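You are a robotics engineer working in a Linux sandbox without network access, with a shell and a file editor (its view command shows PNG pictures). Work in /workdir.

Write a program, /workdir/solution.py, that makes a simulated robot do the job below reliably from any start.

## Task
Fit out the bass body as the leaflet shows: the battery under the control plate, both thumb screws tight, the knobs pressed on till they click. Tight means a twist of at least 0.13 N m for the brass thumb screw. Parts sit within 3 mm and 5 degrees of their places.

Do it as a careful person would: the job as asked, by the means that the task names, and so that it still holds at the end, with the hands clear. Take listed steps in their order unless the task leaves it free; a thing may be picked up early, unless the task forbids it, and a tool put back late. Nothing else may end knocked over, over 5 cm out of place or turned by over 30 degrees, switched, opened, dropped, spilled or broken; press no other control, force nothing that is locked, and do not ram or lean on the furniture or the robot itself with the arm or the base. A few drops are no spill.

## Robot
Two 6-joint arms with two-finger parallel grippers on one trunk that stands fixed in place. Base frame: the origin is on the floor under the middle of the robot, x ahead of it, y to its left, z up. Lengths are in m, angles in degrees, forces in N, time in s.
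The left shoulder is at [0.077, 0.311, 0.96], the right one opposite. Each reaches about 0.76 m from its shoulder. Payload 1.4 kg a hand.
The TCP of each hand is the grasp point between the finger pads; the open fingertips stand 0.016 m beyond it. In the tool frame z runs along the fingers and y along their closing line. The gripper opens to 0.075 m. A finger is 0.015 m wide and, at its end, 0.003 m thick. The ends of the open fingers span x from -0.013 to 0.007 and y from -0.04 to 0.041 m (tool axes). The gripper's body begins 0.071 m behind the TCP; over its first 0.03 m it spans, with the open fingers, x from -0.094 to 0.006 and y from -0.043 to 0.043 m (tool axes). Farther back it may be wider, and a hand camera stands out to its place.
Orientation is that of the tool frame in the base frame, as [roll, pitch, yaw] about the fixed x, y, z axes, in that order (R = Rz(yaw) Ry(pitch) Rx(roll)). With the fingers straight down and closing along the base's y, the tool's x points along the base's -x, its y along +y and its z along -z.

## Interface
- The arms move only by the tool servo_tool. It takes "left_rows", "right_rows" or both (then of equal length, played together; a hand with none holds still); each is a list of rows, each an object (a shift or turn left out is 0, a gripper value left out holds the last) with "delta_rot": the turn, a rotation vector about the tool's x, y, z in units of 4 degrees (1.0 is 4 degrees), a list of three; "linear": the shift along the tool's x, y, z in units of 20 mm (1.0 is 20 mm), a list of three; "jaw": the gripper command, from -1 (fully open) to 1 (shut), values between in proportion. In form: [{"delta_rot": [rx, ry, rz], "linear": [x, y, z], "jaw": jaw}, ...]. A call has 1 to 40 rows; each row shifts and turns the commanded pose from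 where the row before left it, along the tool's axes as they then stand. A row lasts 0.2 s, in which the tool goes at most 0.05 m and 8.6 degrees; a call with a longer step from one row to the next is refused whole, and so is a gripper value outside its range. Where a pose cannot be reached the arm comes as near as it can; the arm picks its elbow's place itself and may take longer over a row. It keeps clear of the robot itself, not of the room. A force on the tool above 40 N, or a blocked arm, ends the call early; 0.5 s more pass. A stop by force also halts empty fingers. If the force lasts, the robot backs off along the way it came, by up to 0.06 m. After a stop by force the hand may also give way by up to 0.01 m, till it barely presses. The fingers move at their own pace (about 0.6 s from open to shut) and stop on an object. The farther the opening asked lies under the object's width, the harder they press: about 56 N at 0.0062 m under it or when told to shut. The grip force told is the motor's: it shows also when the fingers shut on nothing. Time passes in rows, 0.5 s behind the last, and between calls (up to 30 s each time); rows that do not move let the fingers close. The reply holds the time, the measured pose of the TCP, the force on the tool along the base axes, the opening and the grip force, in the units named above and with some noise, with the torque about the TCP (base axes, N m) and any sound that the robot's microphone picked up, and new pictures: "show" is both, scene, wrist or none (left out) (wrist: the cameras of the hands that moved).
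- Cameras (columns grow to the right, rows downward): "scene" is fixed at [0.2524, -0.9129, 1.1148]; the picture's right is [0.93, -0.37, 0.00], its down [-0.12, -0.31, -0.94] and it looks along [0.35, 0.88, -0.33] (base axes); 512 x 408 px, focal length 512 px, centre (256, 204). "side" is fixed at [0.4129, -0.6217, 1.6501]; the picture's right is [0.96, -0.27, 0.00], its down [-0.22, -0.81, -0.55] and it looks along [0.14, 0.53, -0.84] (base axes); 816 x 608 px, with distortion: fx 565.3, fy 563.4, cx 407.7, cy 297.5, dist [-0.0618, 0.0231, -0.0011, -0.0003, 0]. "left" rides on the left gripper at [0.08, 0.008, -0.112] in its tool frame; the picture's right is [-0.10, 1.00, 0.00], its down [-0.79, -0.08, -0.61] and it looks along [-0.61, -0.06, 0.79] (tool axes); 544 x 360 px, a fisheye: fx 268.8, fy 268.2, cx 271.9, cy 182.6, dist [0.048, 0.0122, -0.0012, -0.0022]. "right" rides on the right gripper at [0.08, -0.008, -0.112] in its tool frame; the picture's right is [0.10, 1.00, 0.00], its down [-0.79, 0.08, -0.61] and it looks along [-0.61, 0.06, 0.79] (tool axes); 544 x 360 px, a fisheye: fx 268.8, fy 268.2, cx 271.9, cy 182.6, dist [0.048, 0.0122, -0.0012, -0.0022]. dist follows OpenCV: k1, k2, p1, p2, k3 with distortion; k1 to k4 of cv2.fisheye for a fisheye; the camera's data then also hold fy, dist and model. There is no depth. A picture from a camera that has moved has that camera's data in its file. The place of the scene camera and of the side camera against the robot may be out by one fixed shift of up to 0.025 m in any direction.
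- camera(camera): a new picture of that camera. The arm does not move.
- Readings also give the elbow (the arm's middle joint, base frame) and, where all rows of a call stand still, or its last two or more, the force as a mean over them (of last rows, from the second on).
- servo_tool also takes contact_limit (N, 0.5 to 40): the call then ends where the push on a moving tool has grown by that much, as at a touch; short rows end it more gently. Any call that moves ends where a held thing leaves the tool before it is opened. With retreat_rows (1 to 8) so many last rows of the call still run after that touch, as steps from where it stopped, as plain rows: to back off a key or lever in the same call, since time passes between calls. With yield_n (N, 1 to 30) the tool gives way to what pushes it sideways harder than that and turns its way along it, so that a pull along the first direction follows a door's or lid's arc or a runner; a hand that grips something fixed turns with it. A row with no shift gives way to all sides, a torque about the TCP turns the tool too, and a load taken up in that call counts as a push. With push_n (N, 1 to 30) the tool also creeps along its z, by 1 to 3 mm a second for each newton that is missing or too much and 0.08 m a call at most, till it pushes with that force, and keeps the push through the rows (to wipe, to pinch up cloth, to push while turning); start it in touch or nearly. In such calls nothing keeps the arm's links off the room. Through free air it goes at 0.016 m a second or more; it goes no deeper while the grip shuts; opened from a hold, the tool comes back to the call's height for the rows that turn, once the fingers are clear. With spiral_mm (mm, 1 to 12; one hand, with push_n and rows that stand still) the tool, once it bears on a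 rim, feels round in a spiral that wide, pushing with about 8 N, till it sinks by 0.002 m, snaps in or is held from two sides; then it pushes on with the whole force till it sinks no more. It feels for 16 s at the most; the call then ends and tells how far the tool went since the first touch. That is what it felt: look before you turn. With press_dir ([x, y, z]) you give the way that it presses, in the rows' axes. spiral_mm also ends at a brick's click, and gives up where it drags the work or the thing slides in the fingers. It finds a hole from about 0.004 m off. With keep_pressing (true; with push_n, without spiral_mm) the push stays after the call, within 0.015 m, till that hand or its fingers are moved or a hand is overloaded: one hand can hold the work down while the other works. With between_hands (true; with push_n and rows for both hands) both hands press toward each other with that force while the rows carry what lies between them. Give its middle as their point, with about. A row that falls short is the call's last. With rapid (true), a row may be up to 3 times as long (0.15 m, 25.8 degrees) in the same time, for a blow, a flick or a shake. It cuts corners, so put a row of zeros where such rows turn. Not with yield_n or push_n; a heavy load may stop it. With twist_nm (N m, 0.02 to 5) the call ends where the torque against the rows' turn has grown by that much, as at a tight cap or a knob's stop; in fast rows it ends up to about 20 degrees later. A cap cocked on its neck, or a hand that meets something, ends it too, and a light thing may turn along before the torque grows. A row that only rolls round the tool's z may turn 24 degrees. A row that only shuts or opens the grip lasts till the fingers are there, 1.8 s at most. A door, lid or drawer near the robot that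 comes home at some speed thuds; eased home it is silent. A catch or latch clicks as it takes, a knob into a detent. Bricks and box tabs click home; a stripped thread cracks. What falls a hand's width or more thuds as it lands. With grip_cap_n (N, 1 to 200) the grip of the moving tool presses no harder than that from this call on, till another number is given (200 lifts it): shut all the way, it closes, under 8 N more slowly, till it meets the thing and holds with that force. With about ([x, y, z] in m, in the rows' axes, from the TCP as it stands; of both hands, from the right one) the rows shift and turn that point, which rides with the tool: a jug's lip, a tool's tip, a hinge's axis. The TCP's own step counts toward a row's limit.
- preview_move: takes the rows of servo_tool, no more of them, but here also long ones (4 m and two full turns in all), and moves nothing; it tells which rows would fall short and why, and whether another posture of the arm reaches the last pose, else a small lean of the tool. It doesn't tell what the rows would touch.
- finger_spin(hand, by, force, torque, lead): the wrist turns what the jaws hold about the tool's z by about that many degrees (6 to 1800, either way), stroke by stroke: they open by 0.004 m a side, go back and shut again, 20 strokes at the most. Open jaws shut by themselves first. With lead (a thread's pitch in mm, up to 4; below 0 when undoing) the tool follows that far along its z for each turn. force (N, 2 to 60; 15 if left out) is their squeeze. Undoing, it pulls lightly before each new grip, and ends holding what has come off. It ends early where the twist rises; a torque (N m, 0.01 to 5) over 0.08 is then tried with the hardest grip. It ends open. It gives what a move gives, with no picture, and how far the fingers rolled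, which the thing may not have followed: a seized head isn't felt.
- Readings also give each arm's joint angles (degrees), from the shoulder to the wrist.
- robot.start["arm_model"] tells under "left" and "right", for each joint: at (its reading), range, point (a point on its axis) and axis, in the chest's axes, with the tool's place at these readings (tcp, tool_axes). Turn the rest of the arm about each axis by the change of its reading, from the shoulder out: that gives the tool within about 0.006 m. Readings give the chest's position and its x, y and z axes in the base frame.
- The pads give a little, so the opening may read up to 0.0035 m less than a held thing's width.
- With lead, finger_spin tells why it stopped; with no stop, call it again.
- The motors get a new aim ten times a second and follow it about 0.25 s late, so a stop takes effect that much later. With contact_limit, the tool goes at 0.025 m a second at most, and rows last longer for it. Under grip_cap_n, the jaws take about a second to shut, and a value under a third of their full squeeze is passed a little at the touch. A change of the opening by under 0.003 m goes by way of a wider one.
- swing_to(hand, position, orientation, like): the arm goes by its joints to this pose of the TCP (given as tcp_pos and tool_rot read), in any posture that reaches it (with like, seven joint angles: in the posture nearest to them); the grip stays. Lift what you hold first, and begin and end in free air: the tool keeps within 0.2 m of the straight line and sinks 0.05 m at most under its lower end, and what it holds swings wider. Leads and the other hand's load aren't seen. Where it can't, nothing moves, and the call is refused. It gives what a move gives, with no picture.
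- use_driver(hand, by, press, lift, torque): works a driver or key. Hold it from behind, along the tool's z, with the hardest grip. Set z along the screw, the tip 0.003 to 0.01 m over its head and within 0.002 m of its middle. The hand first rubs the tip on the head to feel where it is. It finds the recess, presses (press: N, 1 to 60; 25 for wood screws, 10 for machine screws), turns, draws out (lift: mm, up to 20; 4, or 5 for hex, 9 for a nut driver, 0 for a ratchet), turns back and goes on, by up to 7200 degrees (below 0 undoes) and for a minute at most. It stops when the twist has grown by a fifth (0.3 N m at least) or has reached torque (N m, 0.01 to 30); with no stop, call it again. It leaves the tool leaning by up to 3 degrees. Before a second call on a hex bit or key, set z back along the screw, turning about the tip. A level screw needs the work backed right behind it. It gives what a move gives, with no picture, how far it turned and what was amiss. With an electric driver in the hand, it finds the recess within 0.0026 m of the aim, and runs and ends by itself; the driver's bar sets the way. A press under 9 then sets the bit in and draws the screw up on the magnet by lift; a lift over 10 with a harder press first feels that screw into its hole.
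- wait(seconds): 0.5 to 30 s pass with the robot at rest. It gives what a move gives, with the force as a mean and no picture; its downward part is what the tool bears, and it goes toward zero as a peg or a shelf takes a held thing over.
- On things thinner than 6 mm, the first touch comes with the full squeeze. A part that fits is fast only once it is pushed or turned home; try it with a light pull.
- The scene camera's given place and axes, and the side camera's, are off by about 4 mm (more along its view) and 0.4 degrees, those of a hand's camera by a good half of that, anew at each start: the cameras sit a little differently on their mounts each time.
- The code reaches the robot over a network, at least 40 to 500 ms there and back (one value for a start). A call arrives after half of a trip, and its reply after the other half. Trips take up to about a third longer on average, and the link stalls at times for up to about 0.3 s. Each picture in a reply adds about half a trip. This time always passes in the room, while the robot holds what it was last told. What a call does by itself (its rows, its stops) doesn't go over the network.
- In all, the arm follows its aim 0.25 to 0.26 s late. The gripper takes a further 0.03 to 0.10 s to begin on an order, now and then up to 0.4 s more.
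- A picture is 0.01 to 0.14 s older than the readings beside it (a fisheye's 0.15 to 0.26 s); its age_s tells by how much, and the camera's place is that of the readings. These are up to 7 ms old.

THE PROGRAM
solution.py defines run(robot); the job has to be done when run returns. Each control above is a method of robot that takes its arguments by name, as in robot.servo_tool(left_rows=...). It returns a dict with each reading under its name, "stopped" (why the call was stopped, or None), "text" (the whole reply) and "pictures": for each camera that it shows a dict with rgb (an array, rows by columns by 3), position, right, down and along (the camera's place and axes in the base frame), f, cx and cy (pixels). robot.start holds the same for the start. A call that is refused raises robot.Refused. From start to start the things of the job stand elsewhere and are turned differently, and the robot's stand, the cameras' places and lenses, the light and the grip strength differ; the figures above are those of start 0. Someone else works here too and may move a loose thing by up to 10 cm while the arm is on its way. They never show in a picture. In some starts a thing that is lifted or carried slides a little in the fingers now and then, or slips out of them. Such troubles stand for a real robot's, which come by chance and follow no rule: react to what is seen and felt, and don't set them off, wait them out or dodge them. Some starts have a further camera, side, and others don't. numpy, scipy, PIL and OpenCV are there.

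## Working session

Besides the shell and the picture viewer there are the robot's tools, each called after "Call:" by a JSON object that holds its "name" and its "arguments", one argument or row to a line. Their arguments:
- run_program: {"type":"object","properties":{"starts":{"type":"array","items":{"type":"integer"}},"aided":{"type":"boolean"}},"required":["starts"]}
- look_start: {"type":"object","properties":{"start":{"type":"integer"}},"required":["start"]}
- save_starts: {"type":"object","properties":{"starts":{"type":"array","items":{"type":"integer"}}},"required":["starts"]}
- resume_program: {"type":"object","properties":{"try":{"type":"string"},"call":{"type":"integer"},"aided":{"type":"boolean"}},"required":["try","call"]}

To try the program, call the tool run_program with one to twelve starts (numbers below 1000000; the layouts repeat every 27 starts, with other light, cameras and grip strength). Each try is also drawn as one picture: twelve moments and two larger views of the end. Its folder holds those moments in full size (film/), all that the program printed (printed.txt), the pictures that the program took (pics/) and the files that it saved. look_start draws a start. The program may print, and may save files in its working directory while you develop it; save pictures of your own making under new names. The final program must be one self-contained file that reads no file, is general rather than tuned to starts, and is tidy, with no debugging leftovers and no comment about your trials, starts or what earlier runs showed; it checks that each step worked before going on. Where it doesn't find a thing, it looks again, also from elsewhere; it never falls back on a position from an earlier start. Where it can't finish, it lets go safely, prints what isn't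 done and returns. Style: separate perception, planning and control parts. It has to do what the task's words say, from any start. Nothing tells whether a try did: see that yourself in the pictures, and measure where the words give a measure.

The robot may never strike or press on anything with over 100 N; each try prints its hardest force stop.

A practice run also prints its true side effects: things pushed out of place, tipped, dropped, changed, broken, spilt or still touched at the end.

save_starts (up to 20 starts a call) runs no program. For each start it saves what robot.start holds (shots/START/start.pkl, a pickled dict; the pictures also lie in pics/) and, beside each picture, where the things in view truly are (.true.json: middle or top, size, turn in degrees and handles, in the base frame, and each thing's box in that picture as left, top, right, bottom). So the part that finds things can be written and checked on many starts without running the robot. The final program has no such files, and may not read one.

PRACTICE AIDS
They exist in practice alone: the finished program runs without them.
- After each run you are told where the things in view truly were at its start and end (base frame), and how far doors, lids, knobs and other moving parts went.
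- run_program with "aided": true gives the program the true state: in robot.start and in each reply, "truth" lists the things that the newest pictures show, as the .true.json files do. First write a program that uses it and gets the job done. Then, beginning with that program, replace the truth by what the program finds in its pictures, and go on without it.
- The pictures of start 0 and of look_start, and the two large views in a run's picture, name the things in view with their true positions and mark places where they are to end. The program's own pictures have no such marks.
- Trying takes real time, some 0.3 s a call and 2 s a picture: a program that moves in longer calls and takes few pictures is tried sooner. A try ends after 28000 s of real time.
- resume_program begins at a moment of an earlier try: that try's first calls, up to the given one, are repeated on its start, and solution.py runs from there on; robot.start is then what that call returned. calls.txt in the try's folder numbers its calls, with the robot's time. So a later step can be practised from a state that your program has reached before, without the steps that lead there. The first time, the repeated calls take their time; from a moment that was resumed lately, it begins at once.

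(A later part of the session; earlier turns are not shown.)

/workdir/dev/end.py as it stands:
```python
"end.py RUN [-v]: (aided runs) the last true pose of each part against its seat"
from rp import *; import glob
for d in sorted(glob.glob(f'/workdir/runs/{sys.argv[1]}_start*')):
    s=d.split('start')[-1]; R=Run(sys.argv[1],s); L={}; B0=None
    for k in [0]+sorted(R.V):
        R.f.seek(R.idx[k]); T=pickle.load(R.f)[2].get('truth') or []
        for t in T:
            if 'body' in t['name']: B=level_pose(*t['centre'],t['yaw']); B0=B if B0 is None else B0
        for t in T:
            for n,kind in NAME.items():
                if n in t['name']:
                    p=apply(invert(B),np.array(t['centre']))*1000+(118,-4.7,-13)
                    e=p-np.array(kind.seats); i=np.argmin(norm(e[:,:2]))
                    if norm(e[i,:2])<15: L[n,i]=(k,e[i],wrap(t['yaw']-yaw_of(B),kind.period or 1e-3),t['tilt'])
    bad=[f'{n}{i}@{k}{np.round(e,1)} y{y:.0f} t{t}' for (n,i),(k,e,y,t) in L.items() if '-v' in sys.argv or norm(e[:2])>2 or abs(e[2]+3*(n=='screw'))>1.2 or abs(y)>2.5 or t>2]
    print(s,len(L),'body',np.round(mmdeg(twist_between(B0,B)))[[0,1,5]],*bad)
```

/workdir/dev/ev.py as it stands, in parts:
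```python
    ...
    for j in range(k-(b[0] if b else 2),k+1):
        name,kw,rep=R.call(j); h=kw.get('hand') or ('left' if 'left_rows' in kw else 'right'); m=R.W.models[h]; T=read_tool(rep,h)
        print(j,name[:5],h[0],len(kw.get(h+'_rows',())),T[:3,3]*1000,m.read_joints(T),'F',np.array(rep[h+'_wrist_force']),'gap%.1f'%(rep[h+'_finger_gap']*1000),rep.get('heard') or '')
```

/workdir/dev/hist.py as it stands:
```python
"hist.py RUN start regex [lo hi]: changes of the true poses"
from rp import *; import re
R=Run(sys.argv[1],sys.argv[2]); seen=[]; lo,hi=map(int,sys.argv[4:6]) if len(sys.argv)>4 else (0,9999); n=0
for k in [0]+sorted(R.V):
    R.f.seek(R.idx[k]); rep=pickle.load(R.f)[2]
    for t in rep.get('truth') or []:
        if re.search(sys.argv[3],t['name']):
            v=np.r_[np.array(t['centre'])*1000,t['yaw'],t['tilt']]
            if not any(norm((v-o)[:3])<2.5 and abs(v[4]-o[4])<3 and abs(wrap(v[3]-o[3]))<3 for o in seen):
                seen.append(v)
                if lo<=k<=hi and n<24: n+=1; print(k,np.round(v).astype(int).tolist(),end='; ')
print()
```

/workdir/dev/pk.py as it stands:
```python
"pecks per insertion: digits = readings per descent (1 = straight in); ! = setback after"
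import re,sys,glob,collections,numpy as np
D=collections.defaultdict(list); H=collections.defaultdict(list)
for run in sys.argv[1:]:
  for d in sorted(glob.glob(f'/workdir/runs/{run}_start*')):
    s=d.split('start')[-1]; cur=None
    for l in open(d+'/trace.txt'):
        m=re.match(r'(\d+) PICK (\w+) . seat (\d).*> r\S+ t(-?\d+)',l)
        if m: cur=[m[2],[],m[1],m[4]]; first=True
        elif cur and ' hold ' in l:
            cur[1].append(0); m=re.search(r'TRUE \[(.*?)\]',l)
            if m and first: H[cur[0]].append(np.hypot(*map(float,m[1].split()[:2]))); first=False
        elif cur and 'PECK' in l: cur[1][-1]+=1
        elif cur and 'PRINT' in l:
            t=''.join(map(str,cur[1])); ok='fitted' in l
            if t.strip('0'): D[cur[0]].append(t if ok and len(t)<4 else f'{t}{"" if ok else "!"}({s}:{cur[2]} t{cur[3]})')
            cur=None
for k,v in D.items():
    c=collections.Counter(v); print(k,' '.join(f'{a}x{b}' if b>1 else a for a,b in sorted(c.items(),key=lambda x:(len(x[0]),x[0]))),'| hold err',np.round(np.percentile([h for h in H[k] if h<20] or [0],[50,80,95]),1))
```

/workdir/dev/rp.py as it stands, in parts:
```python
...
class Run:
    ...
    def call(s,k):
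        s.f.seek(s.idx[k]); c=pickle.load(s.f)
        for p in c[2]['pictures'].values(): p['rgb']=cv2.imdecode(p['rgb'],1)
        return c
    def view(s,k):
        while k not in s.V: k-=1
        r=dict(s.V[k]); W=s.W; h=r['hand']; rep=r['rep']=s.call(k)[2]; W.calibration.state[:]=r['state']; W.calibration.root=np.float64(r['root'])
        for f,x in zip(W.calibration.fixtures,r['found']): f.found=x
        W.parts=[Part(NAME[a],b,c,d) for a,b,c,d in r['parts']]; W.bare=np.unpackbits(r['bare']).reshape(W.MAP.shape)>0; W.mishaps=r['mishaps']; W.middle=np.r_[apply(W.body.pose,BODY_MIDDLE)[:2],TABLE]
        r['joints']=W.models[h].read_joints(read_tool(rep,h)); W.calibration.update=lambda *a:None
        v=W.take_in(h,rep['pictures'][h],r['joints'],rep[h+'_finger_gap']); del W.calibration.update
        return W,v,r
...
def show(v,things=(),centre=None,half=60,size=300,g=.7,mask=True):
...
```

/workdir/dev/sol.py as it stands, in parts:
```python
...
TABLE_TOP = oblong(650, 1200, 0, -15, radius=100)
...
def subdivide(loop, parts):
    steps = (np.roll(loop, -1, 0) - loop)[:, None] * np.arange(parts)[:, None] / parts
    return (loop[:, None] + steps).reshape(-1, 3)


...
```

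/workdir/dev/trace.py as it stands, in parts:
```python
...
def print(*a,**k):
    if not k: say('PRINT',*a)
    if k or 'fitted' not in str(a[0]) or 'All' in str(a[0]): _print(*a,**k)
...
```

Call:
{"name": "run_program", "arguments": {
  "starts": [112,61,116,153,32,37,40,41,44,47,76,48],
  "aided": true
}}

```text
start 112: the program ran to its end; ended at 1956 s after 1090 calls; force stops 0; side effects: none; picture: runs/021_start112/film.png
truly, at the start (base frame, m): sunburst bass body middle [0.507, -0.057, 0.749], turned 177.0 degrees; long black pickup middle [0.553, 0.229, 0.737], turned 0.0 degrees; short cream pickup middle [0.242, 0.207, 0.732], turned 178.0 degrees; short cream pickup middle [0.264, 0.303, 0.732], turned -96.0 degrees; brass saddle middle [0.36, 0.161, 0.732], turned -76.0 degrees; brass saddle middle [0.338, 0.347, 0.727], turned 96.0 degrees; brass saddle middle [0.629, 0.253, 0.727], turned 68.0 degrees; brass saddle middle [0.435, 0.381, 0.727], turned 55.0 degrees; rosewood thumb rest middle [0.241, -0.361, 0.728], turned -78.0 degrees; blue block battery middle [0.37, -0.471, 0.728], turned 67.0 degrees; control plate middle [0.515, -0.399, 0.741], turned 22.0 degrees; brass thumb screw middle [0.479, -0.515, 0.73], turned -87.0 degrees; brass thumb screw middle [0.366, -0.382, 0.735], turned -54.0 degrees; black control knob middle [0.614, -0.311, 0.729], turned -145.0 degrees; black control knob middle [0.633, -0.263, 0.729], turned -96.0 degrees; black control knob middle [0.435, -0.281, 0.734], turned 127.0 degrees
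truly, at the end (base frame, m): sunburst bass body middle [0.503, -0.042, 0.749], turned 179.0 degrees; long black pickup middle [0.621, -0.048, 0.762], turned -1.0 degrees; short cream pickup middle [0.528, -0.067, 0.762], turned 179.0 degrees; short cream pickup middle [0.496, -0.025, 0.762], turned 179.0 degrees; brass saddle middle [0.687, -0.04, 0.772], turned -1.0 degrees; brass saddle middle [0.687, -0.021, 0.772], turned -1.0 degrees; brass saddle middle [0.686, -0.078, 0.772], turned -1.0 degrees; brass saddle middle [0.686, -0.059, 0.772], turned -1.0 degrees; rosewood thumb rest middle [0.557, -0.131, 0.77], turned -1.0 degrees; blue block battery middle [0.645, 0.036, 0.736], turned 179.0 degrees; control plate middle [0.646, 0.035, 0.765], turned -1.0 degrees; brass thumb screw middle [0.72, 0.034, 0.766], turned -164.0 degrees; brass thumb screw middle [0.572, 0.037, 0.766], turned 161.0 degrees; black control knob middle [0.646, 0.035, 0.776], turned -168.0 degrees; black control knob middle [0.684, 0.034, 0.776], turned -99.0 degrees; black control knob middle [0.608, 0.036, 0.776], turned -156.0 degrees
All parts are fitted.
1090 calls, cpu 69 s, wall 4003 s

start 61: the program ran to its end; ended at 1991 s after 974 calls; force stops 0; side effects: none; picture: runs/021_start61/film.png
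truly, at the start (base frame, m): sunburst bass body middle [0.603, -0.055, 0.749], turned 0.0 degrees; long black pickup middle [0.745, 0.182, 0.732], turned -173.0 degrees; short cream pickup middle [0.525, 0.226, 0.737], turned -78.0 degrees; short cream pickup middle [0.475, 0.286, 0.737], turned -112.0 degrees; brass saddle middle [0.37, 0.167, 0.727], turned -62.0 degrees; brass saddle middle [0.501, 0.395, 0.728], turned -49.0 degrees; brass saddle middle [0.362, 0.24, 0.727], turned -120.0 degrees; brass saddle middle [0.403, 0.347, 0.727], turned 160.0 degrees; rosewood thumb rest middle [0.538, -0.503, 0.728], turned -18.0 degrees; blue block battery middle [0.519, -0.294, 0.733], turned 160.0 degrees; control plate middle [0.663, -0.347, 0.742], turned -90.0 degrees; brass thumb screw middle [0.345, -0.313, 0.73], turned 49.0 degrees; brass thumb screw middle [0.398, -0.421, 0.735], turned 97.0 degrees; black control knob middle [0.742, -0.335, 0.729], turned 102.0 degrees; black control knob middle [0.591, -0.366, 0.734], turned 155.0 degrees; black control knob middle [0.448, -0.299, 0.734], turned 116.0 degrees
truly, at the end (base frame, m): sunburst bass body middle [0.603, -0.055, 0.749], turned 0.0 degrees; long black pickup middle [0.485, -0.051, 0.762], turned 180.0 degrees; short cream pickup middle [0.61, -0.072, 0.762], turned 0.0 degrees; short cream pickup middle [0.577, -0.029, 0.762], turned -180.0 degrees; brass saddle middle [0.419, -0.06, 0.772], turned 180.0 degrees; brass saddle middle [0.419, -0.079, 0.772], turned -180.0 degrees; brass saddle middle [0.419, -0.041, 0.772], turned 180.0 degrees; brass saddle middle [0.418, -0.022, 0.772], turned 0.0 degrees; rosewood thumb rest middle [0.547, 0.035, 0.77], turned 0.0 degrees; blue block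 battery middle [0.461, -0.135, 0.736], turned 0.0 degrees; control plate middle [0.461, -0.135, 0.765], turned 0.0 degrees; brass thumb screw middle [0.388, -0.135, 0.766], turned -83.0 degrees; brass thumb screw middle [0.539, -0.132, 0.769], turned 4.0 degrees; black control knob middle [0.499, -0.135, 0.776], turned -158.0 degrees; black control knob middle [0.461, -0.135, 0.776], turned -66.0 degrees; black control knob middle [0.423, -0.135, 0.776], turned -36.0 degrees
saddle: it is no longer where it was
saddle: it isn't where it was seen
thumb screw: it doesn't sit in its seat
thumb screw: it isn't where it was seen
thumb screw: none is to be found
NOT DONE: 1 x thumb screw
974 calls, cpu 96 s, wall 3740 s

start 116: the program ran to its end; ended at 3542 s after 1598 calls; force stops 0; side effects: control knob is still touched; picture: runs/021_start116/film.png
truly, at the start (base frame, m): sunburst bass body middle [0.603, -0.005, 0.749], turned 0.0 degrees; long black pickup middle [0.777, 0.228, 0.732], turned 175.0 degrees; short cream pickup middle [0.567, 0.274, 0.737], turned 147.0 degrees; short cream pickup middle [0.366, 0.2, 0.732], turned 89.0 degrees; brass saddle middle [0.496, 0.236, 0.732], turned 110.0 degrees; brass saddle middle [0.339, 0.312, 0.727], turned -166.0 degrees; brass saddle middle [0.37, 0.25, 0.727], turned -83.0 degrees; brass saddle middle [0.457, 0.277, 0.732], turned -84.0 degrees; rosewood thumb rest middle [0.338, -0.304, 0.728], turned 112.0 degrees; blue block battery middle [0.516, -0.451, 0.728], turned 24.0 degrees; control plate middle [0.648, -0.303, 0.742], turned -91.0 degrees; brass thumb screw middle [0.47, -0.189, 0.73], turned 0.0 degrees; brass thumb screw middle [0.447, -0.346, 0.735], turned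 -47.0 degrees; black control knob middle [0.397, -0.257, 0.734], turned -157.0 degrees; black control knob middle [0.529, -0.333, 0.734], turned 82.0 degrees; black control knob middle [0.736, -0.335, 0.729], turned 41.0 degrees
truly, at the end (base frame, m): sunburst bass body middle [0.602, -0.005, 0.749], turned 0.0 degrees; long black pickup middle [0.754, 0.213, 0.732], turned -180.0 degrees; short cream pickup middle [0.609, -0.022, 0.762], turned 180.0 degrees; short cream pickup middle [0.576, 0.02, 0.762], turned -180.0 degrees; brass saddle middle [0.418, -0.028, 0.772], turned 0.0 degrees; brass saddle middle [0.418, 0.029, 0.772], turned 180.0 degrees; brass saddle middle [0.418, 0.009, 0.772], turned 180.0 degrees; brass saddle middle [0.419, -0.01, 0.772], turned 180.0 degrees; rosewood thumb rest middle [0.386, -0.339, 0.739], turned 21.0 degrees; blue block battery middle [0.461, -0.085, 0.739], turned 1.0 degrees; control plate middle [0.461, -0.083, 0.765], turned 0.0 degrees; brass thumb screw middle [0.535, -0.085, 0.766], turned -98.0 degrees; brass thumb screw middle [0.458, -0.344, 0.735], turned -81.0 degrees; black control knob middle [0.462, -0.083, 0.776], turned -8.0 degrees; black control knob middle [0.429, -0.088, 0.789], turned -71.0 degrees; black control knob middle [0.499, -0.084, 0.776], turned 154.0 degrees
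long pickup: the fingers didn't get hold of it
long pickup: it isn't where it was seen
long pickup: the fingers didn't get hold of it
long pickup: no grasp brings it to its seat
long pickup: no grasp brings it to its seat
long pickup: no grasp brings it to its seat
long pickup: no grasp brings it to its seat
long pickup: no grasp brings it to its seat
long pickup: no grasp brings it to its seat
long pickup: no grasp brings it to its seat
long pickup: no grasp brings it to its seat
thumb rest: it isn't where it was seen
thumb rest: it is no longer where it was
thumb rest: it isn't where it was seen
thumb rest: it isn't where it was seen
thumb rest: it isn't where it was seen
thumb rest: it isn't where it was seen
thumb rest: it isn't where it was seen
thumb rest: it is no longer where it was
thumb rest: the fingers didn't get down beside it
thumb rest: it is no longer where it was
thumb rest: it is no longer where it was
thumb screw: the fingers didn't get down beside it
thumb screw: it isn't where it was seen
thumb screw: it isn't where it was seen
thumb screw: it isn't where it was seen
thumb screw: it isn't where it was seen
thumb screw: it isn't where it was seen
thumb screw: it isn't where it was seen
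thumb screw: it isn't where it was seen
thumb screw: it isn't where it was seen
thumb screw: it isn't where it was seen
thumb screw: it isn't where it was seen
thumb screw: it isn't where it was seen
thumb screw: it isn't where it was seen
knob: the fingers didn't get down beside it
knob: it isn't where it was seen
knob: it isn't where it was seen
knob: it isn't where it was seen
                                                      ^^^^^^^^^^^^^^^^^^^^^^^^^^^^^^^^^^^^
RuntimeError: dev time limit

1598 calls, cpu 469 s, wall 5809 s

start 153: the program ran to its end; ended at 2269 s after 1246 calls; force stops 0; side effects: none; picture: runs/021_start153/film.png
truly, at the start (base frame, m): sunburst bass body middle [0.605, -0.048, 0.749], turned -2.0 degrees; long black pickup middle [0.653, 0.229, 0.737], turned 0.0 degrees; short cream pickup middle [0.566, 0.241, 0.737], turned 167.0 degrees; short cream pickup middle [0.508, 0.253, 0.737], turned -7.0 degrees; brass saddle middle [0.732, 0.288, 0.727], turned -71.0 degrees; brass saddle middle [0.36, 0.36, 0.727], turned 141.0 degrees; brass saddle middle [0.376, 0.193, 0.727], turned -24.0 degrees; brass saddle middle [0.778, 0.153, 0.727], turned -177.0 degrees; rosewood thumb rest middle [0.35, -0.339, 0.728], turned -137.0 degrees; blue block battery middle [0.565, -0.382, 0.733], turned -180.0 degrees; control plate middle [0.656, -0.375, 0.742], turned 101.0 degrees; brass thumb screw middle [0.477, -0.472, 0.73], turned -125.0 degrees; brass thumb screw middle [0.783, -0.261, 0.73], turned 116.0 degrees; black control knob middle [0.411, -0.477, 0.729], turned -111.0 degrees; black control knob middle [0.557, -0.296, 0.734], turned 141.0 degrees; black control knob middle [0.493, -0.428,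 0.734], turned 156.0 degrees
truly, at the end (base frame, m): sunburst bass body middle [0.605, -0.048, 0.749], turned -2.0 degrees; long black pickup middle [0.487, -0.04, 0.762], turned 178.0 degrees; short cream pickup middle [0.611, -0.065, 0.762], turned 178.0 degrees; short cream pickup middle [0.579, -0.022, 0.762], turned -2.0 degrees; brass saddle middle [0.421, -0.048, 0.772], turned 178.0 degrees; brass saddle middle [0.422, -0.009, 0.772], turned -2.0 degrees; brass saddle middle [0.421, -0.028, 0.772], turned -1.0 degrees; brass saddle middle [0.419, -0.066, 0.772], turned 178.0 degrees; rosewood thumb rest middle [0.552, 0.043, 0.77], turned 178.0 degrees; blue block battery middle [0.461, -0.122, 0.736], turned -2.0 degrees; control plate middle [0.461, -0.123, 0.765], turned 179.0 degrees; brass thumb screw middle [0.387, -0.121, 0.766], turned -147.0 degrees; brass thumb screw middle [0.535, -0.126, 0.766], turned 12.0 degrees; black control knob middle [0.423, -0.122, 0.776], turned 178.0 degrees; black control knob middle [0.499, -0.124, 0.776], turned 162.0 degrees; black control knob middle [0.461, -0.123, 0.776], turned -162.0 degrees
saddle: it isn't where it was seen
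saddle: it isn't where it was seen
thumb screw: it isn't where it was seen
thumb screw: it isn't where it was seen
All parts are fitted.
1246 calls, cpu 125 s, wall 4718 s

start 32: the program ran to its end; ended at 2312 s after 1184 calls; force stops 0; side effects: none; picture: runs/021_start32/film.png
truly, at the start (base frame, m): sunburst bass body middle [0.503, -0.006, 0.749], turned -3.0 degrees; long black pickup middle [0.256, 0.268, 0.732], turned 93.0 degrees; short cream pickup middle [0.421, 0.3, 0.737], turned 112.0 degrees; short cream pickup middle [0.705, 0.22, 0.732], turned -31.0 degrees; brass saddle middle [0.649, 0.244, 0.727], turned 103.0 degrees; brass saddle middle [0.55, 0.404, 0.727], turned 128.0 degrees; brass saddle middle [0.409, 0.218, 0.732], turned 100.0 degrees; brass saddle middle [0.273, 0.225, 0.727], turned -29.0 degrees; rosewood thumb rest middle [0.64, -0.328, 0.728], turned 143.0 degrees; blue block battery middle [0.371, -0.238, 0.733], turned 127.0 degrees; control plate middle [0.563, -0.297, 0.742], turned -90.0 degrees; brass thumb screw middle [0.516, -0.465, 0.73], turned -63.0 degrees; brass thumb screw middle [0.491, -0.383, 0.735], turned 173.0 degrees; black control knob middle [0.24, -0.276, 0.729], turned -166.0 degrees; black control knob middle [0.36, -0.402, 0.729], turned -147.0 degrees; black control knob middle [0.34, -0.299, 0.734], turned -5.0 degrees
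truly, at the end (base frame, m): sunburst bass body middle [0.503, -0.006, 0.749], turned -3.0 degrees; long black pickup middle [0.385, 0.004, 0.762], turned -3.0 degrees; short cream pickup middle [0.478, 0.021, 0.762], turned 178.0 degrees; short cream pickup middle [0.509, -0.023, 0.762], turned -2.0 degrees; brass saddle middle [0.318, -0.022, 0.772], turned -3.0 degrees; brass saddle middle [0.319, -0.003, 0.772], turned 177.0 degrees; brass saddle middle [0.32, 0.016, 0.772], turned -3.0 degrees; brass saddle middle [0.321, 0.035, 0.772], turned -3.0 degrees; rosewood thumb rest middle [0.451, 0.085, 0.77], turned 177.0 degrees; blue block battery middle [0.357, -0.079, 0.736], turned -3.0 degrees; control plate middle [0.358, -0.08, 0.765], turned 177.0 degrees; brass thumb screw middle [0.432, -0.083, 0.766], turned -62.0 degrees; brass thumb screw middle [0.284, -0.075, 0.766], turned 151.0 degrees; black control knob middle [0.32, -0.078, 0.776], turned 10.0 degrees; black control knob middle [0.396, -0.081, 0.776], turned 40.0 degrees; black control knob middle [0.358, -0.08, 0.776], turned 81.0 degrees
saddle: it doesn't go into its seat
long pickup: the body isn't where it was
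knob: it isn't where it was seen
All parts are fitted.
1184 calls, cpu 76 s, wall 4642 s

start 37: the program ran to its end; ended at 1606 s after 929 calls; force stops 0; side effects: none; picture: runs/021_start37/film.png
truly, at the start (base frame, m): sunburst bass body middle [0.512, -0.012, 0.749], turned 0.0 degrees; long black pickup middle [0.631, 0.287, 0.732], turned 93.0 degrees; short cream pickup middle [0.469, 0.426, 0.732], turned -117.0 degrees; short cream pickup middle [0.5, 0.269, 0.737], turned 158.0 degrees; brass saddle middle [0.676, 0.193, 0.727], turned -71.0 degrees; brass saddle middle [0.252, 0.336, 0.727], turned 144.0 degrees; brass saddle middle [0.401, 0.232, 0.732], turned -14.0 degrees; brass saddle middle [0.252, 0.285, 0.727], turned -13.0 degrees; rosewood thumb rest middle [0.511, -0.319, 0.733], turned 75.0 degrees; blue block battery middle [0.249, -0.217, 0.728], turned -18.0 degrees; control plate middle [0.514, -0.247, 0.741], turned 1.0 degrees; brass thumb screw middle [0.376, -0.308, 0.735], turned -31.0 degrees; brass thumb screw middle [0.64, -0.243, 0.73], turned 3.0 degrees; black control knob middle [0.259, -0.266, 0.729], turned 21.0 degrees; black control knob middle [0.353, -0.481, 0.729], turned -118.0 degrees; black control knob middle [0.248, -0.351, 0.729], turned -107.0 degrees
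truly, at the end (base frame, m): sunburst bass body middle [0.512, -0.012, 0.749], turned 0.0 degrees; long black pickup middle [0.393, -0.006, 0.762], turned 0.0 degrees; short cream pickup middle [0.486, 0.013, 0.762], turned 179.0 degrees; short cream pickup middle [0.518, -0.029, 0.762], turned 179.0 degrees; brass saddle middle [0.327, -0.035, 0.772], turned 180.0 degrees; brass saddle middle [0.328, 0.003, 0.772], turned 179.0 degrees; brass saddle middle [0.328, -0.015, 0.772], turned 0.0 degrees; brass saddle middle [0.327, 0.023, 0.772], turned 179.0 degrees; rosewood thumb rest middle [0.456, 0.077, 0.77], turned 0.0 degrees; blue block battery middle [0.371, -0.091, 0.736], turned 0.0 degrees; control plate middle [0.369, -0.091, 0.765], turned 0.0 degrees; brass thumb screw middle [0.296, -0.09, 0.766], turned -42.0 degrees; brass thumb screw middle [0.444, -0.091, 0.766], turned -82.0 degrees; black control knob middle [0.369, -0.091, 0.776], turned -50.0 degrees; black control knob middle [0.407, -0.091, 0.776], turned -124.0 degrees; black control knob middle [0.331, -0.09, 0.776], turned -23.0 degrees
All parts are fitted.
929 calls, cpu 58 s, wall 3393 s

start 40: the program ran to its end; ended at 2244 s after 1139 calls; force stops 0; side effects: split pickup on the floor; picture: runs/021_start40/film.png
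truly, at the start (base frame, m): sunburst bass body middle [0.562, 0.11, 0.749], turned 1.0 degrees; long black pickup middle [0.603, 0.379, 0.737], turned 0.0 degrees; short cream pickup middle [0.299, 0.324, 0.732], turned 13.0 degrees; short cream pickup middle [0.681, 0.408, 0.732], turned -14.0 degrees; brass saddle middle [0.287, 0.485, 0.727], turned 91.0 degrees; brass saddle middle [0.511, 0.483, 0.727], turned -32.0 degrees; brass saddle middle [0.471, 0.511, 0.727], turned -174.0 degrees; brass saddle middle [0.523, 0.522, 0.727], turned 13.0 degrees; rosewood thumb rest middle [0.69, -0.269, 0.728], turned -116.0 degrees; blue block battery middle [0.408, -0.173, 0.733], turned 50.0 degrees; control plate middle [0.613, -0.197, 0.742], turned -90.0 degrees; brass thumb screw middle [0.509, -0.332, 0.73], turned -23.0 degrees; brass thumb screw middle [0.494, -0.25, 0.735], turned -36.0 degrees; black control knob middle [0.337, -0.363, 0.729], turned -41.0 degrees; black control knob middle [0.458, -0.354, 0.729], turned -19.0 degrees; black control knob middle [0.481, -0.146, 0.734], turned 153.0 degrees
truly, at the end (base frame, m): sunburst bass body middle [0.561, 0.11, 0.749], turned 1.0 degrees; long black pickup middle [0.443, 0.112, 0.762], turned -179.0 degrees; short cream pickup middle [0.342, 0.252, 0.012], turned 114.0 degrees; short cream pickup middle [0.535, 0.134, 0.762], turned 1.0 degrees; brass saddle middle [0.376, 0.14, 0.772], turned 0.0 degrees; brass saddle middle [0.378, 0.083, 0.772], turned -179.0 degrees; brass saddle middle [0.377, 0.12, 0.772], turned 1.0 degrees; brass saddle middle [0.378, 0.102, 0.772], turned 1.0 degrees; rosewood thumb rest middle [0.504, 0.198, 0.77], turned 1.0 degrees; blue block battery middle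 [0.421, 0.028, 0.736], turned 0.0 degrees; control plate middle [0.421, 0.029, 0.765], turned 1.0 degrees; brass thumb screw middle [0.495, 0.029, 0.766], turned -17.0 degrees; brass thumb screw middle [0.347, 0.027, 0.766], turned -105.0 degrees; black control knob middle [0.383, 0.028, 0.776], turned 16.0 degrees; black control knob middle [0.421, 0.029, 0.776], turned 93.0 degrees; black control knob middle [0.459, 0.029, 0.776], turned -67.0 degrees
cream pickup: stopped in row 10 (left hand): the held thing left the tool; the commanded pose is now the measured one
cream pickup: none is to be found
NOT DONE: 1 x cream pickup
1139 calls, cpu 177 s, wall 4476 s

start 41: the program ran to its end; ended at 2047 s after 948 calls; force stops 0; side effects: none; picture: runs/021_start41/film.png
truly, at the start (base frame, m): sunburst bass body middle [0.553, -0.105, 0.749], turned 0.0 degrees; long black pickup middle [0.7, 0.13, 0.732], turned 22.0 degrees; short cream pickup middle [0.304, 0.158, 0.732], turned -77.0 degrees; short cream pickup middle [0.588, 0.145, 0.737], turned 144.0 degrees; brass saddle middle [0.297, 0.094, 0.727], turned 162.0 degrees; brass saddle middle [0.501, 0.165, 0.732], turned -37.0 degrees; brass saddle middle [0.485, 0.321, 0.727], turned -154.0 degrees; brass saddle middle [0.298, 0.215, 0.727], turned -22.0 degrees; rosewood thumb rest middle [0.67, -0.479, 0.728], turned -77.0 degrees; blue block battery middle [0.523, -0.461, 0.733], turned 177.0 degrees; control plate middle [0.53, -0.351, 0.741], turned 29.0 degrees; brass thumb screw middle [0.298, -0.416, 0.73], turned 179.0 degrees; brass thumb screw middle [0.334, -0.295, 0.73], turned 126.0 degrees; black control knob middle [0.474, -0.471, 0.734], turned 92.0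 degrees; black control knob middle [0.374, -0.365, 0.734], turned -118.0 degrees; black control knob middle [0.366, -0.53, 0.729], turned 68.0 degrees
truly, at the end (base frame, m): sunburst bass body middle [0.553, -0.104, 0.749], turned 0.0 degrees; long black pickup middle [0.435, -0.101, 0.762], turned 0.0 degrees; short cream pickup middle [0.527, -0.08, 0.762], turned 180.0 degrees; short cream pickup middle [0.56, -0.121, 0.762], turned 179.0 degrees; brass saddle middle [0.37, -0.091, 0.772], turned -180.0 degrees; brass saddle middle [0.369, -0.129, 0.772], turned 180.0 degrees; brass saddle middle [0.369, -0.11, 0.772], turned -180.0 degrees; brass saddle middle [0.369, -0.071, 0.772], turned 0.0 degrees; rosewood thumb rest middle [0.497, -0.015, 0.77], turned 1.0 degrees; blue block battery middle [0.412, -0.185, 0.736], turned 0.0 degrees; control plate middle [0.412, -0.185, 0.765], turned 0.0 degrees; brass thumb screw middle [0.486, -0.184, 0.766], turned 73.0 degrees; brass thumb screw middle [0.338, -0.184, 0.766], turned -23.0 degrees; black control knob middle [0.45, -0.185, 0.776], turned 12.0 degrees; black control knob middle [0.374, -0.185, 0.776], turned -122.0 degrees; black control knob middle [0.412, -0.185, 0.776], turned 71.0 degrees
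All parts are fitted.
948 calls, cpu 68 s, wall 4105 s

start 44: the program ran to its end; ended at 1860 s after 1004 calls; force stops 0; side effects: none; picture: runs/021_start44/film.png
truly, at the start (base frame, m): sunburst bass body middle [0.508, 0.055, 0.749], turned 1.0 degrees; long black pickup middle [0.372, 0.337, 0.737], turned -89.0 degrees; short cream pickup middle [0.669, 0.369, 0.732], turned 116.0 degrees; short cream pickup middle [0.494, 0.374, 0.737], turned -111.0 degrees; brass saddle middle [0.425, 0.304, 0.732], turned 173.0 degrees; brass saddle middle [0.257, 0.266, 0.727], turned -103.0 degrees; brass saddle middle [0.344, 0.471, 0.727], turned 16.0 degrees; brass saddle middle [0.648, 0.253, 0.727], turned -145.0 degrees; rosewood thumb rest middle [0.257, -0.278, 0.728], turned -112.0 degrees; blue block battery middle [0.707, -0.175, 0.728], turned -171.0 degrees; control plate middle [0.558, -0.216, 0.742], turned 91.0 degrees; brass thumb screw middle [0.646, -0.246, 0.73], turned 108.0 degrees; brass thumb screw middle [0.403, -0.18, 0.735], turned -46.0 degrees; black control knob middle [0.278, -0.422, 0.729], turned 175.0 degrees; black control knob middle [0.487, -0.409, 0.729], turned -89.0 degrees; black control knob middle [0.344, -0.377, 0.729], turned 14.0 degrees
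truly, at the end (base frame, m): sunburst bass body middle [0.508, 0.056, 0.749], turned 1.0 degrees; long black pickup middle [0.39, 0.058, 0.762], turned -179.0 degrees; short cream pickup middle [0.514, 0.039, 0.762], turned 1.0 degrees; short cream pickup middle [0.482, 0.08, 0.762], turned -179.0 degrees; brass saddle middle [0.324, 0.048, 0.772], turned 0.0 degrees; brass saddle middle [0.324, 0.086, 0.772], turned 1.0 degrees; brass saddle middle [0.324, 0.067, 0.772], turned -179.0 degrees; brass saddle middle [0.324, 0.029, 0.772], turned -179.0 degrees; rosewood thumb rest middle [0.45, 0.144, 0.77], turned 1.0 degrees; blue block battery middle [0.367, -0.027, 0.736], turned 0.0 degrees; control plate middle [0.368, -0.025, 0.765], turned 1.0 degrees; brass thumb screw middle [0.442, -0.025, 0.766], turned 153.0 degrees; brass thumb screw middle [0.294, -0.027, 0.766], turned -84.0 degrees; black control knob middle [0.33, -0.026, 0.776], turned 131.0 degrees; black control knob middle [0.406, -0.025, 0.776], turned -91.0 degrees; black control knob middle [0.368, -0.025, 0.776], turned 15.0 degrees
saddle: the fingers didn't get down beside it
saddle: it isn't where it was seen
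All parts are fitted.
1004 calls, cpu 74 s, wall 3820 s

start 47: the program ran to its end; ended at 2391 s after 1130 calls; force stops 0; side effects: none; picture: runs/021_start47/film.png
truly, at the start (base frame, m): sunburst bass body middle [0.456, 0.088, 0.749], turned -2.0 degrees; long black pickup middle [0.41, 0.412, 0.737], turned 5.0 degrees; short cream pickup middle [0.304, 0.359, 0.737], turned -60.0 degrees; short cream pickup middle [0.664, 0.34, 0.732], turned -47.0 degrees; brass saddle middle [0.46, 0.362, 0.732], turned -123.0 degrees; brass saddle middle [0.206, 0.377, 0.727], turned 7.0 degrees; brass saddle middle [0.505, 0.449, 0.732], turned -91.0 degrees; brass saddle middle [0.269, 0.496, 0.727], turned -135.0 degrees; rosewood thumb rest middle [0.6, -0.108, 0.728], turned 4.0 degrees; blue block battery middle [0.496, -0.35, 0.728], turned -179.0 degrees; control plate middle [0.578, -0.244, 0.735], turned 85.0 degrees; brass thumb screw middle [0.409, -0.15, 0.735], turned 149.0 degrees; brass thumb screw middle [0.283, -0.344, 0.73], turned 38.0 degrees; black control knob middle [0.423, -0.363, 0.729], turned -41.0 degrees; black control knob middle [0.185, -0.208, 0.729], turned 151.0 degrees; black control knob middle [0.356, -0.134, 0.734], turned 127.0 degrees
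truly, at the end (base frame, m): sunburst bass body middle [0.456, 0.088, 0.749], turned -2.0 degrees; long black pickup middle [0.338, 0.096, 0.762], turned 178.0 degrees; short cream pickup middle [0.431, 0.114, 0.762], turned 177.0 degrees; short cream pickup middle [0.461, 0.071, 0.762], turned -3.0 degrees; brass saddle middle [0.272, 0.09, 0.772], turned 178.0 degrees; brass saddle middle [0.273, 0.127, 0.772], turned -2.0 degrees; brass saddle middle [0.271, 0.071, 0.772], turned 178.0 degrees; brass saddle middle [0.273, 0.109, 0.772], turned -2.0 degrees; rosewood thumb rest middle [0.402, 0.179, 0.77], turned -2.0 degrees; blue block battery middle [0.311, 0.013, 0.736], turned -2.0 degrees; control plate middle [0.312, 0.013, 0.765], turned -1.0 degrees; brass thumb screw middle [0.386, 0.011, 0.766], turned 79.0 degrees; brass thumb screw middle [0.238, 0.016, 0.766], turned 25.0 degrees; black control knob middle [0.35, 0.013, 0.776], turned 50.0 degrees; black control knob middle [0.178, -0.197, 0.729], turned 138.0 degrees; black control knob middle [0.312, 0.013, 0.776], turned 156.0 degrees
saddle: the fingers didn't get hold of it
long pickup: stopped in row 40 (left hand): the held thing left the tool; the commanded pose is now the measured one
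knob: the fingers didn't get hold of it
knob: no grasp brings it to its seat
knob: no grasp brings it to its seat
knob: no grasp brings it to its seat
knob: no grasp brings it to its seat
knob: no grasp brings it to its seat
knob: no grasp brings it to its seat
knob: no grasp brings it to its seat
knob: no grasp brings it to its seat
knob: no grasp brings it to its seat
knob: no grasp brings it to its seat
NOT DONE: 1 x knob
1130 calls, cpu 149 s, wall 4419 s

start 76: the program ran to its end; ended at 2101 s after 1021 calls; force stops 0; side effects: none; picture: runs/021_start76/film.png
truly, at the start (base frame, m): sunburst bass body middle [0.605, -0.066, 0.749], turned 0.0 degrees; long black pickup middle [0.47, 0.213, 0.737], turned 90.0 degrees; short cream pickup middle [0.359, 0.183, 0.732], turned -82.0 degrees; short cream pickup middle [0.571, 0.229, 0.737], turned 80.0 degrees; brass saddle middle [0.645, 0.271, 0.732], turned -5.0 degrees; brass saddle middle [0.563, 0.355, 0.727], turned 168.0 degrees; brass saddle middle [0.441, 0.389, 0.728], turned 18.0 degrees; brass saddle middle [0.737, 0.18, 0.727], turned 67.0 degrees; rosewood thumb rest middle [0.75, -0.32, 0.728], turned 144.0 degrees; blue block battery middle [0.462, -0.284, 0.733], turned -25.0 degrees; control plate middle [0.663, -0.347, 0.742], turned -90.0 degrees; brass thumb screw middle [0.351, -0.443, 0.73], turned -48.0 degrees; brass thumb screw middle [0.545, -0.299, 0.735], turned 59.0 degrees; black control knob middle [0.543, -0.472, 0.729], turned -69.0 degrees; black control knob middle [0.597, -0.391, 0.734], turned 78.0 degrees; black control knob middle [0.418, -0.384, 0.734], turned 131.0 degrees
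truly, at the end (base frame, m): sunburst bass body middle [0.604, -0.066, 0.749], turned 0.0 degrees; long black pickup middle [0.486, -0.061, 0.762], turned 0.0 degrees; short cream pickup middle [0.578, -0.04, 0.762], turned 0.0 degrees; short cream pickup middle [0.611, -0.083, 0.762], turned -180.0 degrees; brass saddle middle [0.42, -0.071, 0.772], turned 0.0 degrees; brass saddle middle [0.42, -0.053, 0.772], turned 0.0 degrees; brass saddle middle [0.42, -0.034, 0.772], turned 180.0 degrees; brass saddle middle [0.42, -0.091, 0.772], turned 0.0 degrees; rosewood thumb rest middle [0.548, 0.023, 0.77], turned 180.0 degrees; blue block battery middle [0.462, -0.145, 0.736], turned 0.0 degrees; control plate middle [0.464, -0.145, 0.765], turned 1.0 degrees; brass thumb screw middle [0.389, -0.146, 0.766], turned -110.0 degrees; brass thumb screw middle [0.537, -0.146, 0.766], turned 20.0 degrees; black control knob middle [0.464, -0.145, 0.776], turned -147.0 degrees; black control knob middle [0.502, -0.145, 0.776], turned -69.0 degrees; black control knob middle [0.426, -0.146, 0.776], turned 133.0 degrees
All parts are fitted.
1021 calls, cpu 67 s, wall 4121 s

start 48: the program ran to its end; ended at 1937 s after 1091 calls; force stops 0; side effects: none; picture: runs/021_start48/film.png
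truly, at the start (base frame, m): sunburst bass body middle [0.469, 0.053, 0.749], turned -1.0 degrees; long black pickup middle [0.605, 0.332, 0.732], turned 160.0 degrees; short cream pickup middle [0.325, 0.487, 0.732], turned -23.0 degrees; short cream pickup middle [0.481, 0.287, 0.737], turned -4.0 degrees; brass saddle middle [0.48, 0.376, 0.732], turned 42.0 degrees; brass saddle middle [0.317, 0.29, 0.732], turned 95.0 degrees; brass saddle middle [0.219, 0.326, 0.727], turned 63.0 degrees; brass saddle middle [0.397, 0.465, 0.727], turned 154.0 degrees; rosewood thumb rest middle [0.563, -0.329, 0.728], turned -90.0 degrees; blue block battery middle [0.607, -0.221, 0.728], turned -155.0 degrees; control plate middle [0.513, -0.247, 0.742], turned -90.0 degrees; brass thumb screw middle [0.291, -0.38, 0.73], turned -17.0 degrees; brass thumb screw middle [0.202, -0.286, 0.73], turned 161.0 degrees; black control knob middle [0.353, -0.141, 0.729], turned 121.0 degrees; black control knob middle [0.34, -0.394, 0.729], turned -135.0 degrees; black control knob middle [0.569, -0.39, 0.729], turned 137.0 degrees
truly, at the end (base frame, m): sunburst bass body middle [0.468, 0.053, 0.749], turned -1.0 degrees; long black pickup middle [0.351, 0.06, 0.762], turned 179.0 degrees; short cream pickup middle [0.443, 0.079, 0.762], turned 178.0 degrees; short cream pickup middle [0.475, 0.036, 0.762], turned -1.0 degrees; brass saddle middle [0.284, 0.034, 0.772], turned -1.0 degrees; brass saddle middle [0.285, 0.071, 0.772], turned -1.0 degrees; brass saddle middle [0.285, 0.09, 0.772], turned 179.0 degrees; brass saddle middle [0.285, 0.052, 0.772], turned -1.0 degrees; rosewood thumb rest middle [0.414, 0.144, 0.77], turned -2.0 degrees; blue block battery middle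 [0.325, -0.022, 0.736], turned -2.0 degrees; control plate middle [0.325, -0.023, 0.765], turned 179.0 degrees; brass thumb screw middle [0.399, -0.025, 0.766], turned -133.0 degrees; brass thumb screw middle [0.251, -0.022, 0.766], turned 22.0 degrees; black control knob middle [0.325, -0.023, 0.776], turned 99.0 degrees; black control knob middle [0.287, -0.022, 0.776], turned -135.0 degrees; black control knob middle [0.363, -0.024, 0.776], turned 47.0 degrees
All parts are fitted.
1091 calls, cpu 63 s, wall 3948 s
```

```bash
cd /workdir
cd dev; python end.py 021 | cut -c1-170; cd ..; python dev/pk.py 021 | cut -c1-260; grep -n "left the tool" runs/021_start40/trace.txt | head -1 | cut -c1-20; grep -B12 -m1 "left the tool" runs/021_start40/trace.txt | grep -v look | cut -c1-160; cd dev; python hist.py 021 40 cream
```

```text
112 15 body [-4. 15.  2.]
116 12 body [-1.  0.  0.] battery0@1590[ 0.  -0.9  2.2] y1 t16 knob2@1590[ 1.7 -0.9 42. ] y0 t1
153 15 body [0. 0. 0.] saddle0@1229[-2.1 -1.  -0.2] y0 t0 knob2@1229[-0.5 -5.2 34. ] y-0 t0
32 15 body [0. 0. 0.] saddle0@1173[-0.7 -2.2 -0.2] y0 t0 saddle1@1173[-0.7 -1.9 -0.2] y0 t0 plate0@1173[ 0.1 -2.3  0. ] y0 t0 knob1@1173[ 0.1 -2.3  0. ] y0 t0 knob2@1173[
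37 15 body [0. 0. 0.] saddle3@917[-1.8  2.1 -0.2] y-1 t0 plate0@917[-2.   0.1  0. ] y0 t0 knob1@917[-2.   0.1  0. ] y0 t0 knob2@917[-2.3 -0.9 35. ] y-0 t1
40 14 body [-1.  0.  0.] knob2@1122[ 0.3 -1.7 36. ] y0 t0
41 15 body [0. 1. 0.] knob2@932[ 1.7 -1.9 34. ] y0 t1
44 15 body [0. 1. 0.] knob2@988[ 1.3 -0.8 36. ] y-0 t1
47 14 body [0. 0. 0.]
48 15 body [-1.  0.  0.] knob2@1079[ 2.   5.1 37. ] y-0 t0
61 15 body [0. 0. 0.] screw0@963[ 3.4  2.1 -0.1] y0 t36 knob2@963[ 0.7 -0.9 35. ] y0 t1
76 15 body [-1.  0.  0.] knob2@1010[ 1.7 -1.8 34. ] y-0 t1
saddle 1x39 2x7 51 53 55555555!(32:84 t12) | hold err [1.3 1.8 2.4]
cream 1x14 2x7 3x2 | hold err [1.1 1.9 2.4]
long 1x4 2x3 3 41 51 555552(153:400 t42) | hold err [2.  2.5 2.6]
rest 1x6 2 3x2 4 43 | hold err [2.1 2.6 3.1]
battery 1x10 2 551 | hold err [2.  2.2 3.1]
plate 1x7 2x5 | hold err [1.6 2.5 2.7]
screw 1x13 2x4 3x2 4 31 41 3!(61:677 t0) | hold err [2.1 3.2 3.6]
knob 1x12 2x13 3x4 4 52 541 551 555 | hold err [2.5 3.4 4.3]
113:176    ! servo_t
161 PRINT saddle: fitted
161 == inspect cream(293,326,731 y13 t0 s0.93)
166  fit cream  1.03/1.00 [ 0.1 -0.   0.1 -0.2 -0.8 -0.1] 1.02/1.00 [ 0.3  0.1 -0.2 -0.1 -2.6 -0.2] TRUE [ 0.2  0.5 -0.5] yaw+0 tilt0 z0.732
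166 found cream(292,326,732 y13 t1 s0.98) TRUE [ 0.2  0.5 -0.5] yaw+0 tilt0 z0.732
166 PICK cream l seat 1  w28 r0.23 t5 j6:-93 m24 > r0.49 t6 j6:62 m19 [ 0.   0.  10.8] [528.2 138.8 762. ]
168 confirm True [1.0, 1.08] [ 0.2  0.5 -0.6 -0.3  0.3 -0. ] TRUE [ 0.  -0.1  0.1] yaw+0 tilt0 z0.732
172  descend [-0.1  0.1 -1.2] trim [-0.4 -0.4 -1.6]
175  lift True 20.1 gap 27.4>27.4
175 gripped 27.4 54.2
176    ! servo_tool {'stopped': 'stopped in row 10 (left hand): the held thing left the tool; the commanded pose is now the measured one', 'heard': 'thud', 'sto
0 [299, 324, 732, 13, 0]; 0 [681, 408, 732, -14, 0]; 178 [342, 252, 12, 114, 180]; 191 [530, 136, 796, 2, 0]; 204 [535, 134, 762, 2, 0]; 
```

```bash
cd /workdir/dev && cat > n.py <<'E'
from rp import *
np.set_printoptions(suppress=True,precision=3)
R=Run('021',40)
for k in (175,176):
    n,kw,rep=R.call(k); print(rep['left_tcp_pos'],rep['left_tool_rot'],rep['time'],len(kw['left_rows']))
W,v,r=R.view(164); a=show(v,[subdivide(W.middle+TABLE_TOP,20)],None,size=544)
W,v,r=R.view(178); b=show(v,[subdivide(W.middle+TABLE_TOP,20)],None,size=544); print(W.middle)
cv2.imwrite('../v/a.png',np.hstack([a,b])[...,::-1])
E
python n.py; cd ..; for f in runs/01[5-9]_start*/trace.txt runs/021_start*/trace.txt; do grep -H -o -m3 "^[0-9]* .*! servo_tool.*row [0-9]* .* the held thing left" $f | sed 's/runs\///; s/\/trace.txt//; s/ .*stopped in row/ row/; s/(.*//' ; done | sort -u | tr '\n' ';'; cd dev; python hist.py 021 47 long
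```

```text
[0.3021, 0.3258, 0.7716] [-178.3, 1.1, -70.7] 376.8 4
[0.3081, 0.3238, 0.8245] [-178.4, 1.1, -74.7] 379.4 40
[0.556 0.113 0.72 ]
015_start0:1148 row 14 ;015_start15:821 row 15 ;015_start1:757 row 16 ;015_start20:412 row 9 ;015_start6:355 row 11 ;015_start6:910 row 22 ;015_start9:539 row 20 ;017_start23:352 row 24 ;018_start43:222 row 13 ;019_start85:1518 row 1 ;019_start85:1686 row 9 ;021_start40:176 row 10 ;021_start47:279 row 40 ;0 [410, 412, 737, 5, 0]; 281 [356, 141, 774, -156, 0]; 324 [334, 97, 795, 179, 0]; 335 [339, 96, 762, 178, 0]; 
```

View /workdir/v/a.png

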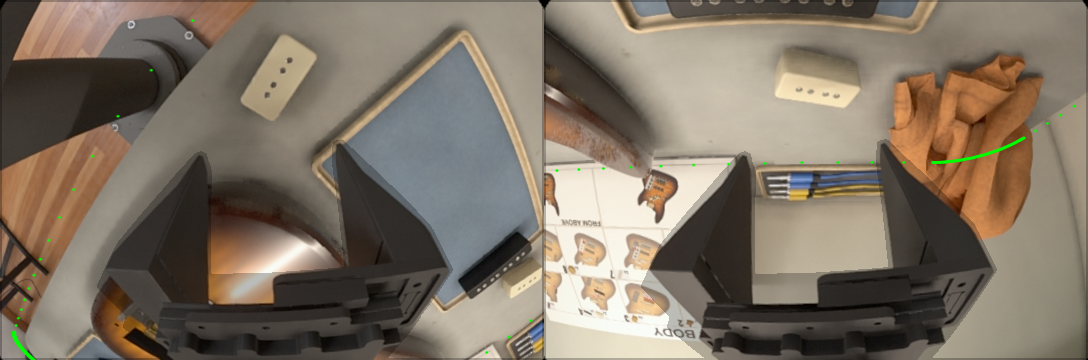

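```bash
cd /workdir && grep -B14 -A5 -m1 "knob: the fingers didn't get hold" runs/021_start47/trace.txt | grep -v " look" | tr -s ' ' | cut -c1-150; echo; awk '/inspect long/{f=1} f' runs/021_start116/trace.txt | grep -E "found|PICK|PUSH|gone|PRINT|lift|descend|confirm|draw" | tr -s ' ' | cut -c1-130 | head -40
```

```text
1007 PECK [0. 0.] 3.3 True [ 0.7 -0.7]
1008 ! servo_tool {'heard': 'snap'}
1008 press 4 [ 0.2 -0.2 -0.9] [0.7, -0.5, 1.1]
1011 PRINT knob: fitted
1011 == inspect knob(171,-206,729 y0 t0 s0.75)
1016 fit knob 0.93/1.00 [ 0.1 0. 0. -0. 0.3 0.1] 0.94/1.00 [ 0.1 0. 0.8 -0.3 3.1 0.8] TRUE [ 0.9 -0.4 -0.3] yaw+149 tilt0 z0.729
1016 found knob(176,-206,729 y1 t0 s0.83) TRUE [ 0.9 -0.4 -0.3] yaw+149 tilt0 z0.729
1016 PICK knob r seat None pinch w30 r0.15 t-32 j6:54 m39 > r0.40 t-31 j6:-68 m49 [ 8.1 -6.6 9.7] [ 434. -158. 734.5]
1018 confirm True [1.0, 0.96] [-0. 0.2 -0.1 -0.2 0.1 0. ] TRUE [ 0.9 -0.7 -0.2] yaw+149 tilt0 z0.729
1022 descend [-0.5 0.5 -1.1] trim [-1.6 1.2 -3.3]
1024 lift False 22.5 gap 0.0>0.0
1025 PRINT knob: the fingers didn't get hold of it
1025 == inspect knob(176,-206,729 y1 t0 s0.83)
1030 fit knob 0.95/1.00 [-0. 0. -0. 0.1 0.3 -0.2] 0.96/1.00 [-0.1 0. 0. 0. 2.3 0.1] TRUE [ 0.6 -0.2 -0.4] yaw+139 tilt0 z0.729
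1030 found knob(170,-195,729 y-1 t0 s0.84) TRUE [ 0.6 -0.2 -0.4] yaw+139 tilt0 z0.729

227 found long(780,232,732 y174 t0 s0.91) TRUE [ 1.3 -1.3 -0.5] yaw+0 tilt0 z0.732
227 PUSH l r0.73 t65 j6:94 m12 [-43.8 4.1 -0. ]
238 descend [ 0.3 -0.4 -0.3] trim [-0.3 -1.9 -3.1]
239 draw [0. 0. 0.] [ 4.7 -1. 12.4] [-3.9, 0.4, 2.8]
240 draw [-0.4 0.1 0. ] [ 7.1 -1.2 13.6] [3.4, 0.8, -0.7]
241 draw [-0.9 0.2 0. ] [ 7.3 0.3 14. ] [11.0, -1.6, -2.3]
242 draw [-1.5 0.2 0. ] [ 7.2 -1.2 13.8] [3.8, 0.3, -0.2]
243 draw [-2.1 0.2 0. ] [ 7. -1.2 13.9] [4.1, 0.1, -0.2]
244 draw [-2.7 0.3 0. ] [ 6.8 -1. 13.4] [2.5, 0.1, 2.2]
245 draw [-3.2 0.4 0. ] [ 6.4 -0.9 13.3] [2.2, -0.7, 1.7]
246 draw [-3.7 0.5 0. ] [ 6. -0.7 13.1] [1.0, 1.7, 1.9]
247 draw [-4.2 0.5 0. ] [ 5.6 -0.8 13.1] [1.1, 0.8, 2.1]
248 draw [-4.6 0.6 0. ] [ 5.8 -0.6 12.9] [0.1, 1.4, 3.2]
249 draw [-5.1 0.7 0. ] [ 5.7 -0.4 12.8] [0.2, -0.8, 2.2]
250 draw [-5.5 0.7 0. ] [ 5.6 -0.5 12.7] [1.2, 1.4, 3.4]
251 draw [-6. 0.7 0. ] [ 5.5 -0.3 12.7] [1.9, -0.7, 2.3]
253 gone [-38.2 3.8 -0. ]
258 found long(749,236,732 y169 t1 s0.85) TRUE [ 2.5 -2.3 -0.4] yaw+0 tilt0 z0.732
258 PUSH l r0.70 t50 j6:95 m15 [-15.9 1.5 -0. ]
269 descend [-0.9 0.6 -2.2] trim [-0.4 0. -4. ]
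270 draw [0. 0. 0.] [ 5.5 -2.5 11.1] [-11.9, 1.3, 3.2]
271 draw [-0.4 0.2 0. ] [ 9.3 -0.3 12.6] [10.3, -1.8, -1.6]
272 draw [-1.2 0.2 0. ] [ 9.7 -0.3 11.9] [4.4, 0.1, 1.2]
273 draw [-2. 0.3 0. ] [ 8.8 -2.3 11.3] [4.0, -0.6, 3.5]
274 draw [-2.7 0.4 0. ] [ 8.3 0.1 11.7] [3.5, -0.7, 1.4]
275 draw [-3.3 0.4 0. ] [ 7.4 -0.3 11.4] [-6.0, 1.1, 4.7]
276 draw [-3.9 0.5 0. ] [ 7.3 0.8 11.5] [-0.4, -0.3, 3.2]
277 draw [-4.5 0.4 0. ] [ 6.9 -0.3 11.1] [0.8, 1.1, 2.1]
278 draw [-5.1 0.4 0. ] [ 6.6 -0.7 11. ] [-1.0, 0.0, 3.1]
279 draw [-5.6 0.5 0. ] [ 6.4 -0.8 11.1] [5.3, -0.1, 2.8]
280 draw [-6.1 0.5 0. ] [ 6.1 -0.6 10.8] [0.5, -0.2, 4.9]
282 gone [-9.7 0.8 -0. ]
287 found long(741,237,731 y168 t1 s0.83) TRUE [ 0.3 -1.6 0.2] yaw+1 tilt0 z0.732
287 PICK long l seat None pinch w65 r0.67 t49 j6:30 m10 > r0.35 t50 j6:96 m21 [ 6.8 32.8 13.6] [404. 462. 732.]
289 confirm True [1.0, 0.99] [-0.6 0.7 1. 0.5 -0. 1.2] TRUE [ 0.9 -2.2 -0.8] yaw+0 tilt0 z0.732
293 descend [0.1 1.8 0.8] trim [-0.6 1.7 -2.1]
295 lift False 18.0 gap 0.0>0.0
296 PRINT long pickup: the fingers didn't get hold of it
301 found long(750,241,732 y0 t0 s0.85) TRUE [ 1.6 0.6 -0. ] yaw+0 tilt0 z0.732
301 PICK long l seat None pinch w51 r0.69 t56 j6:-24 m11 > r0.40 t57 j6:4 m37 [ 5.8 45.1 13.4] [404. 462. 732.]
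```

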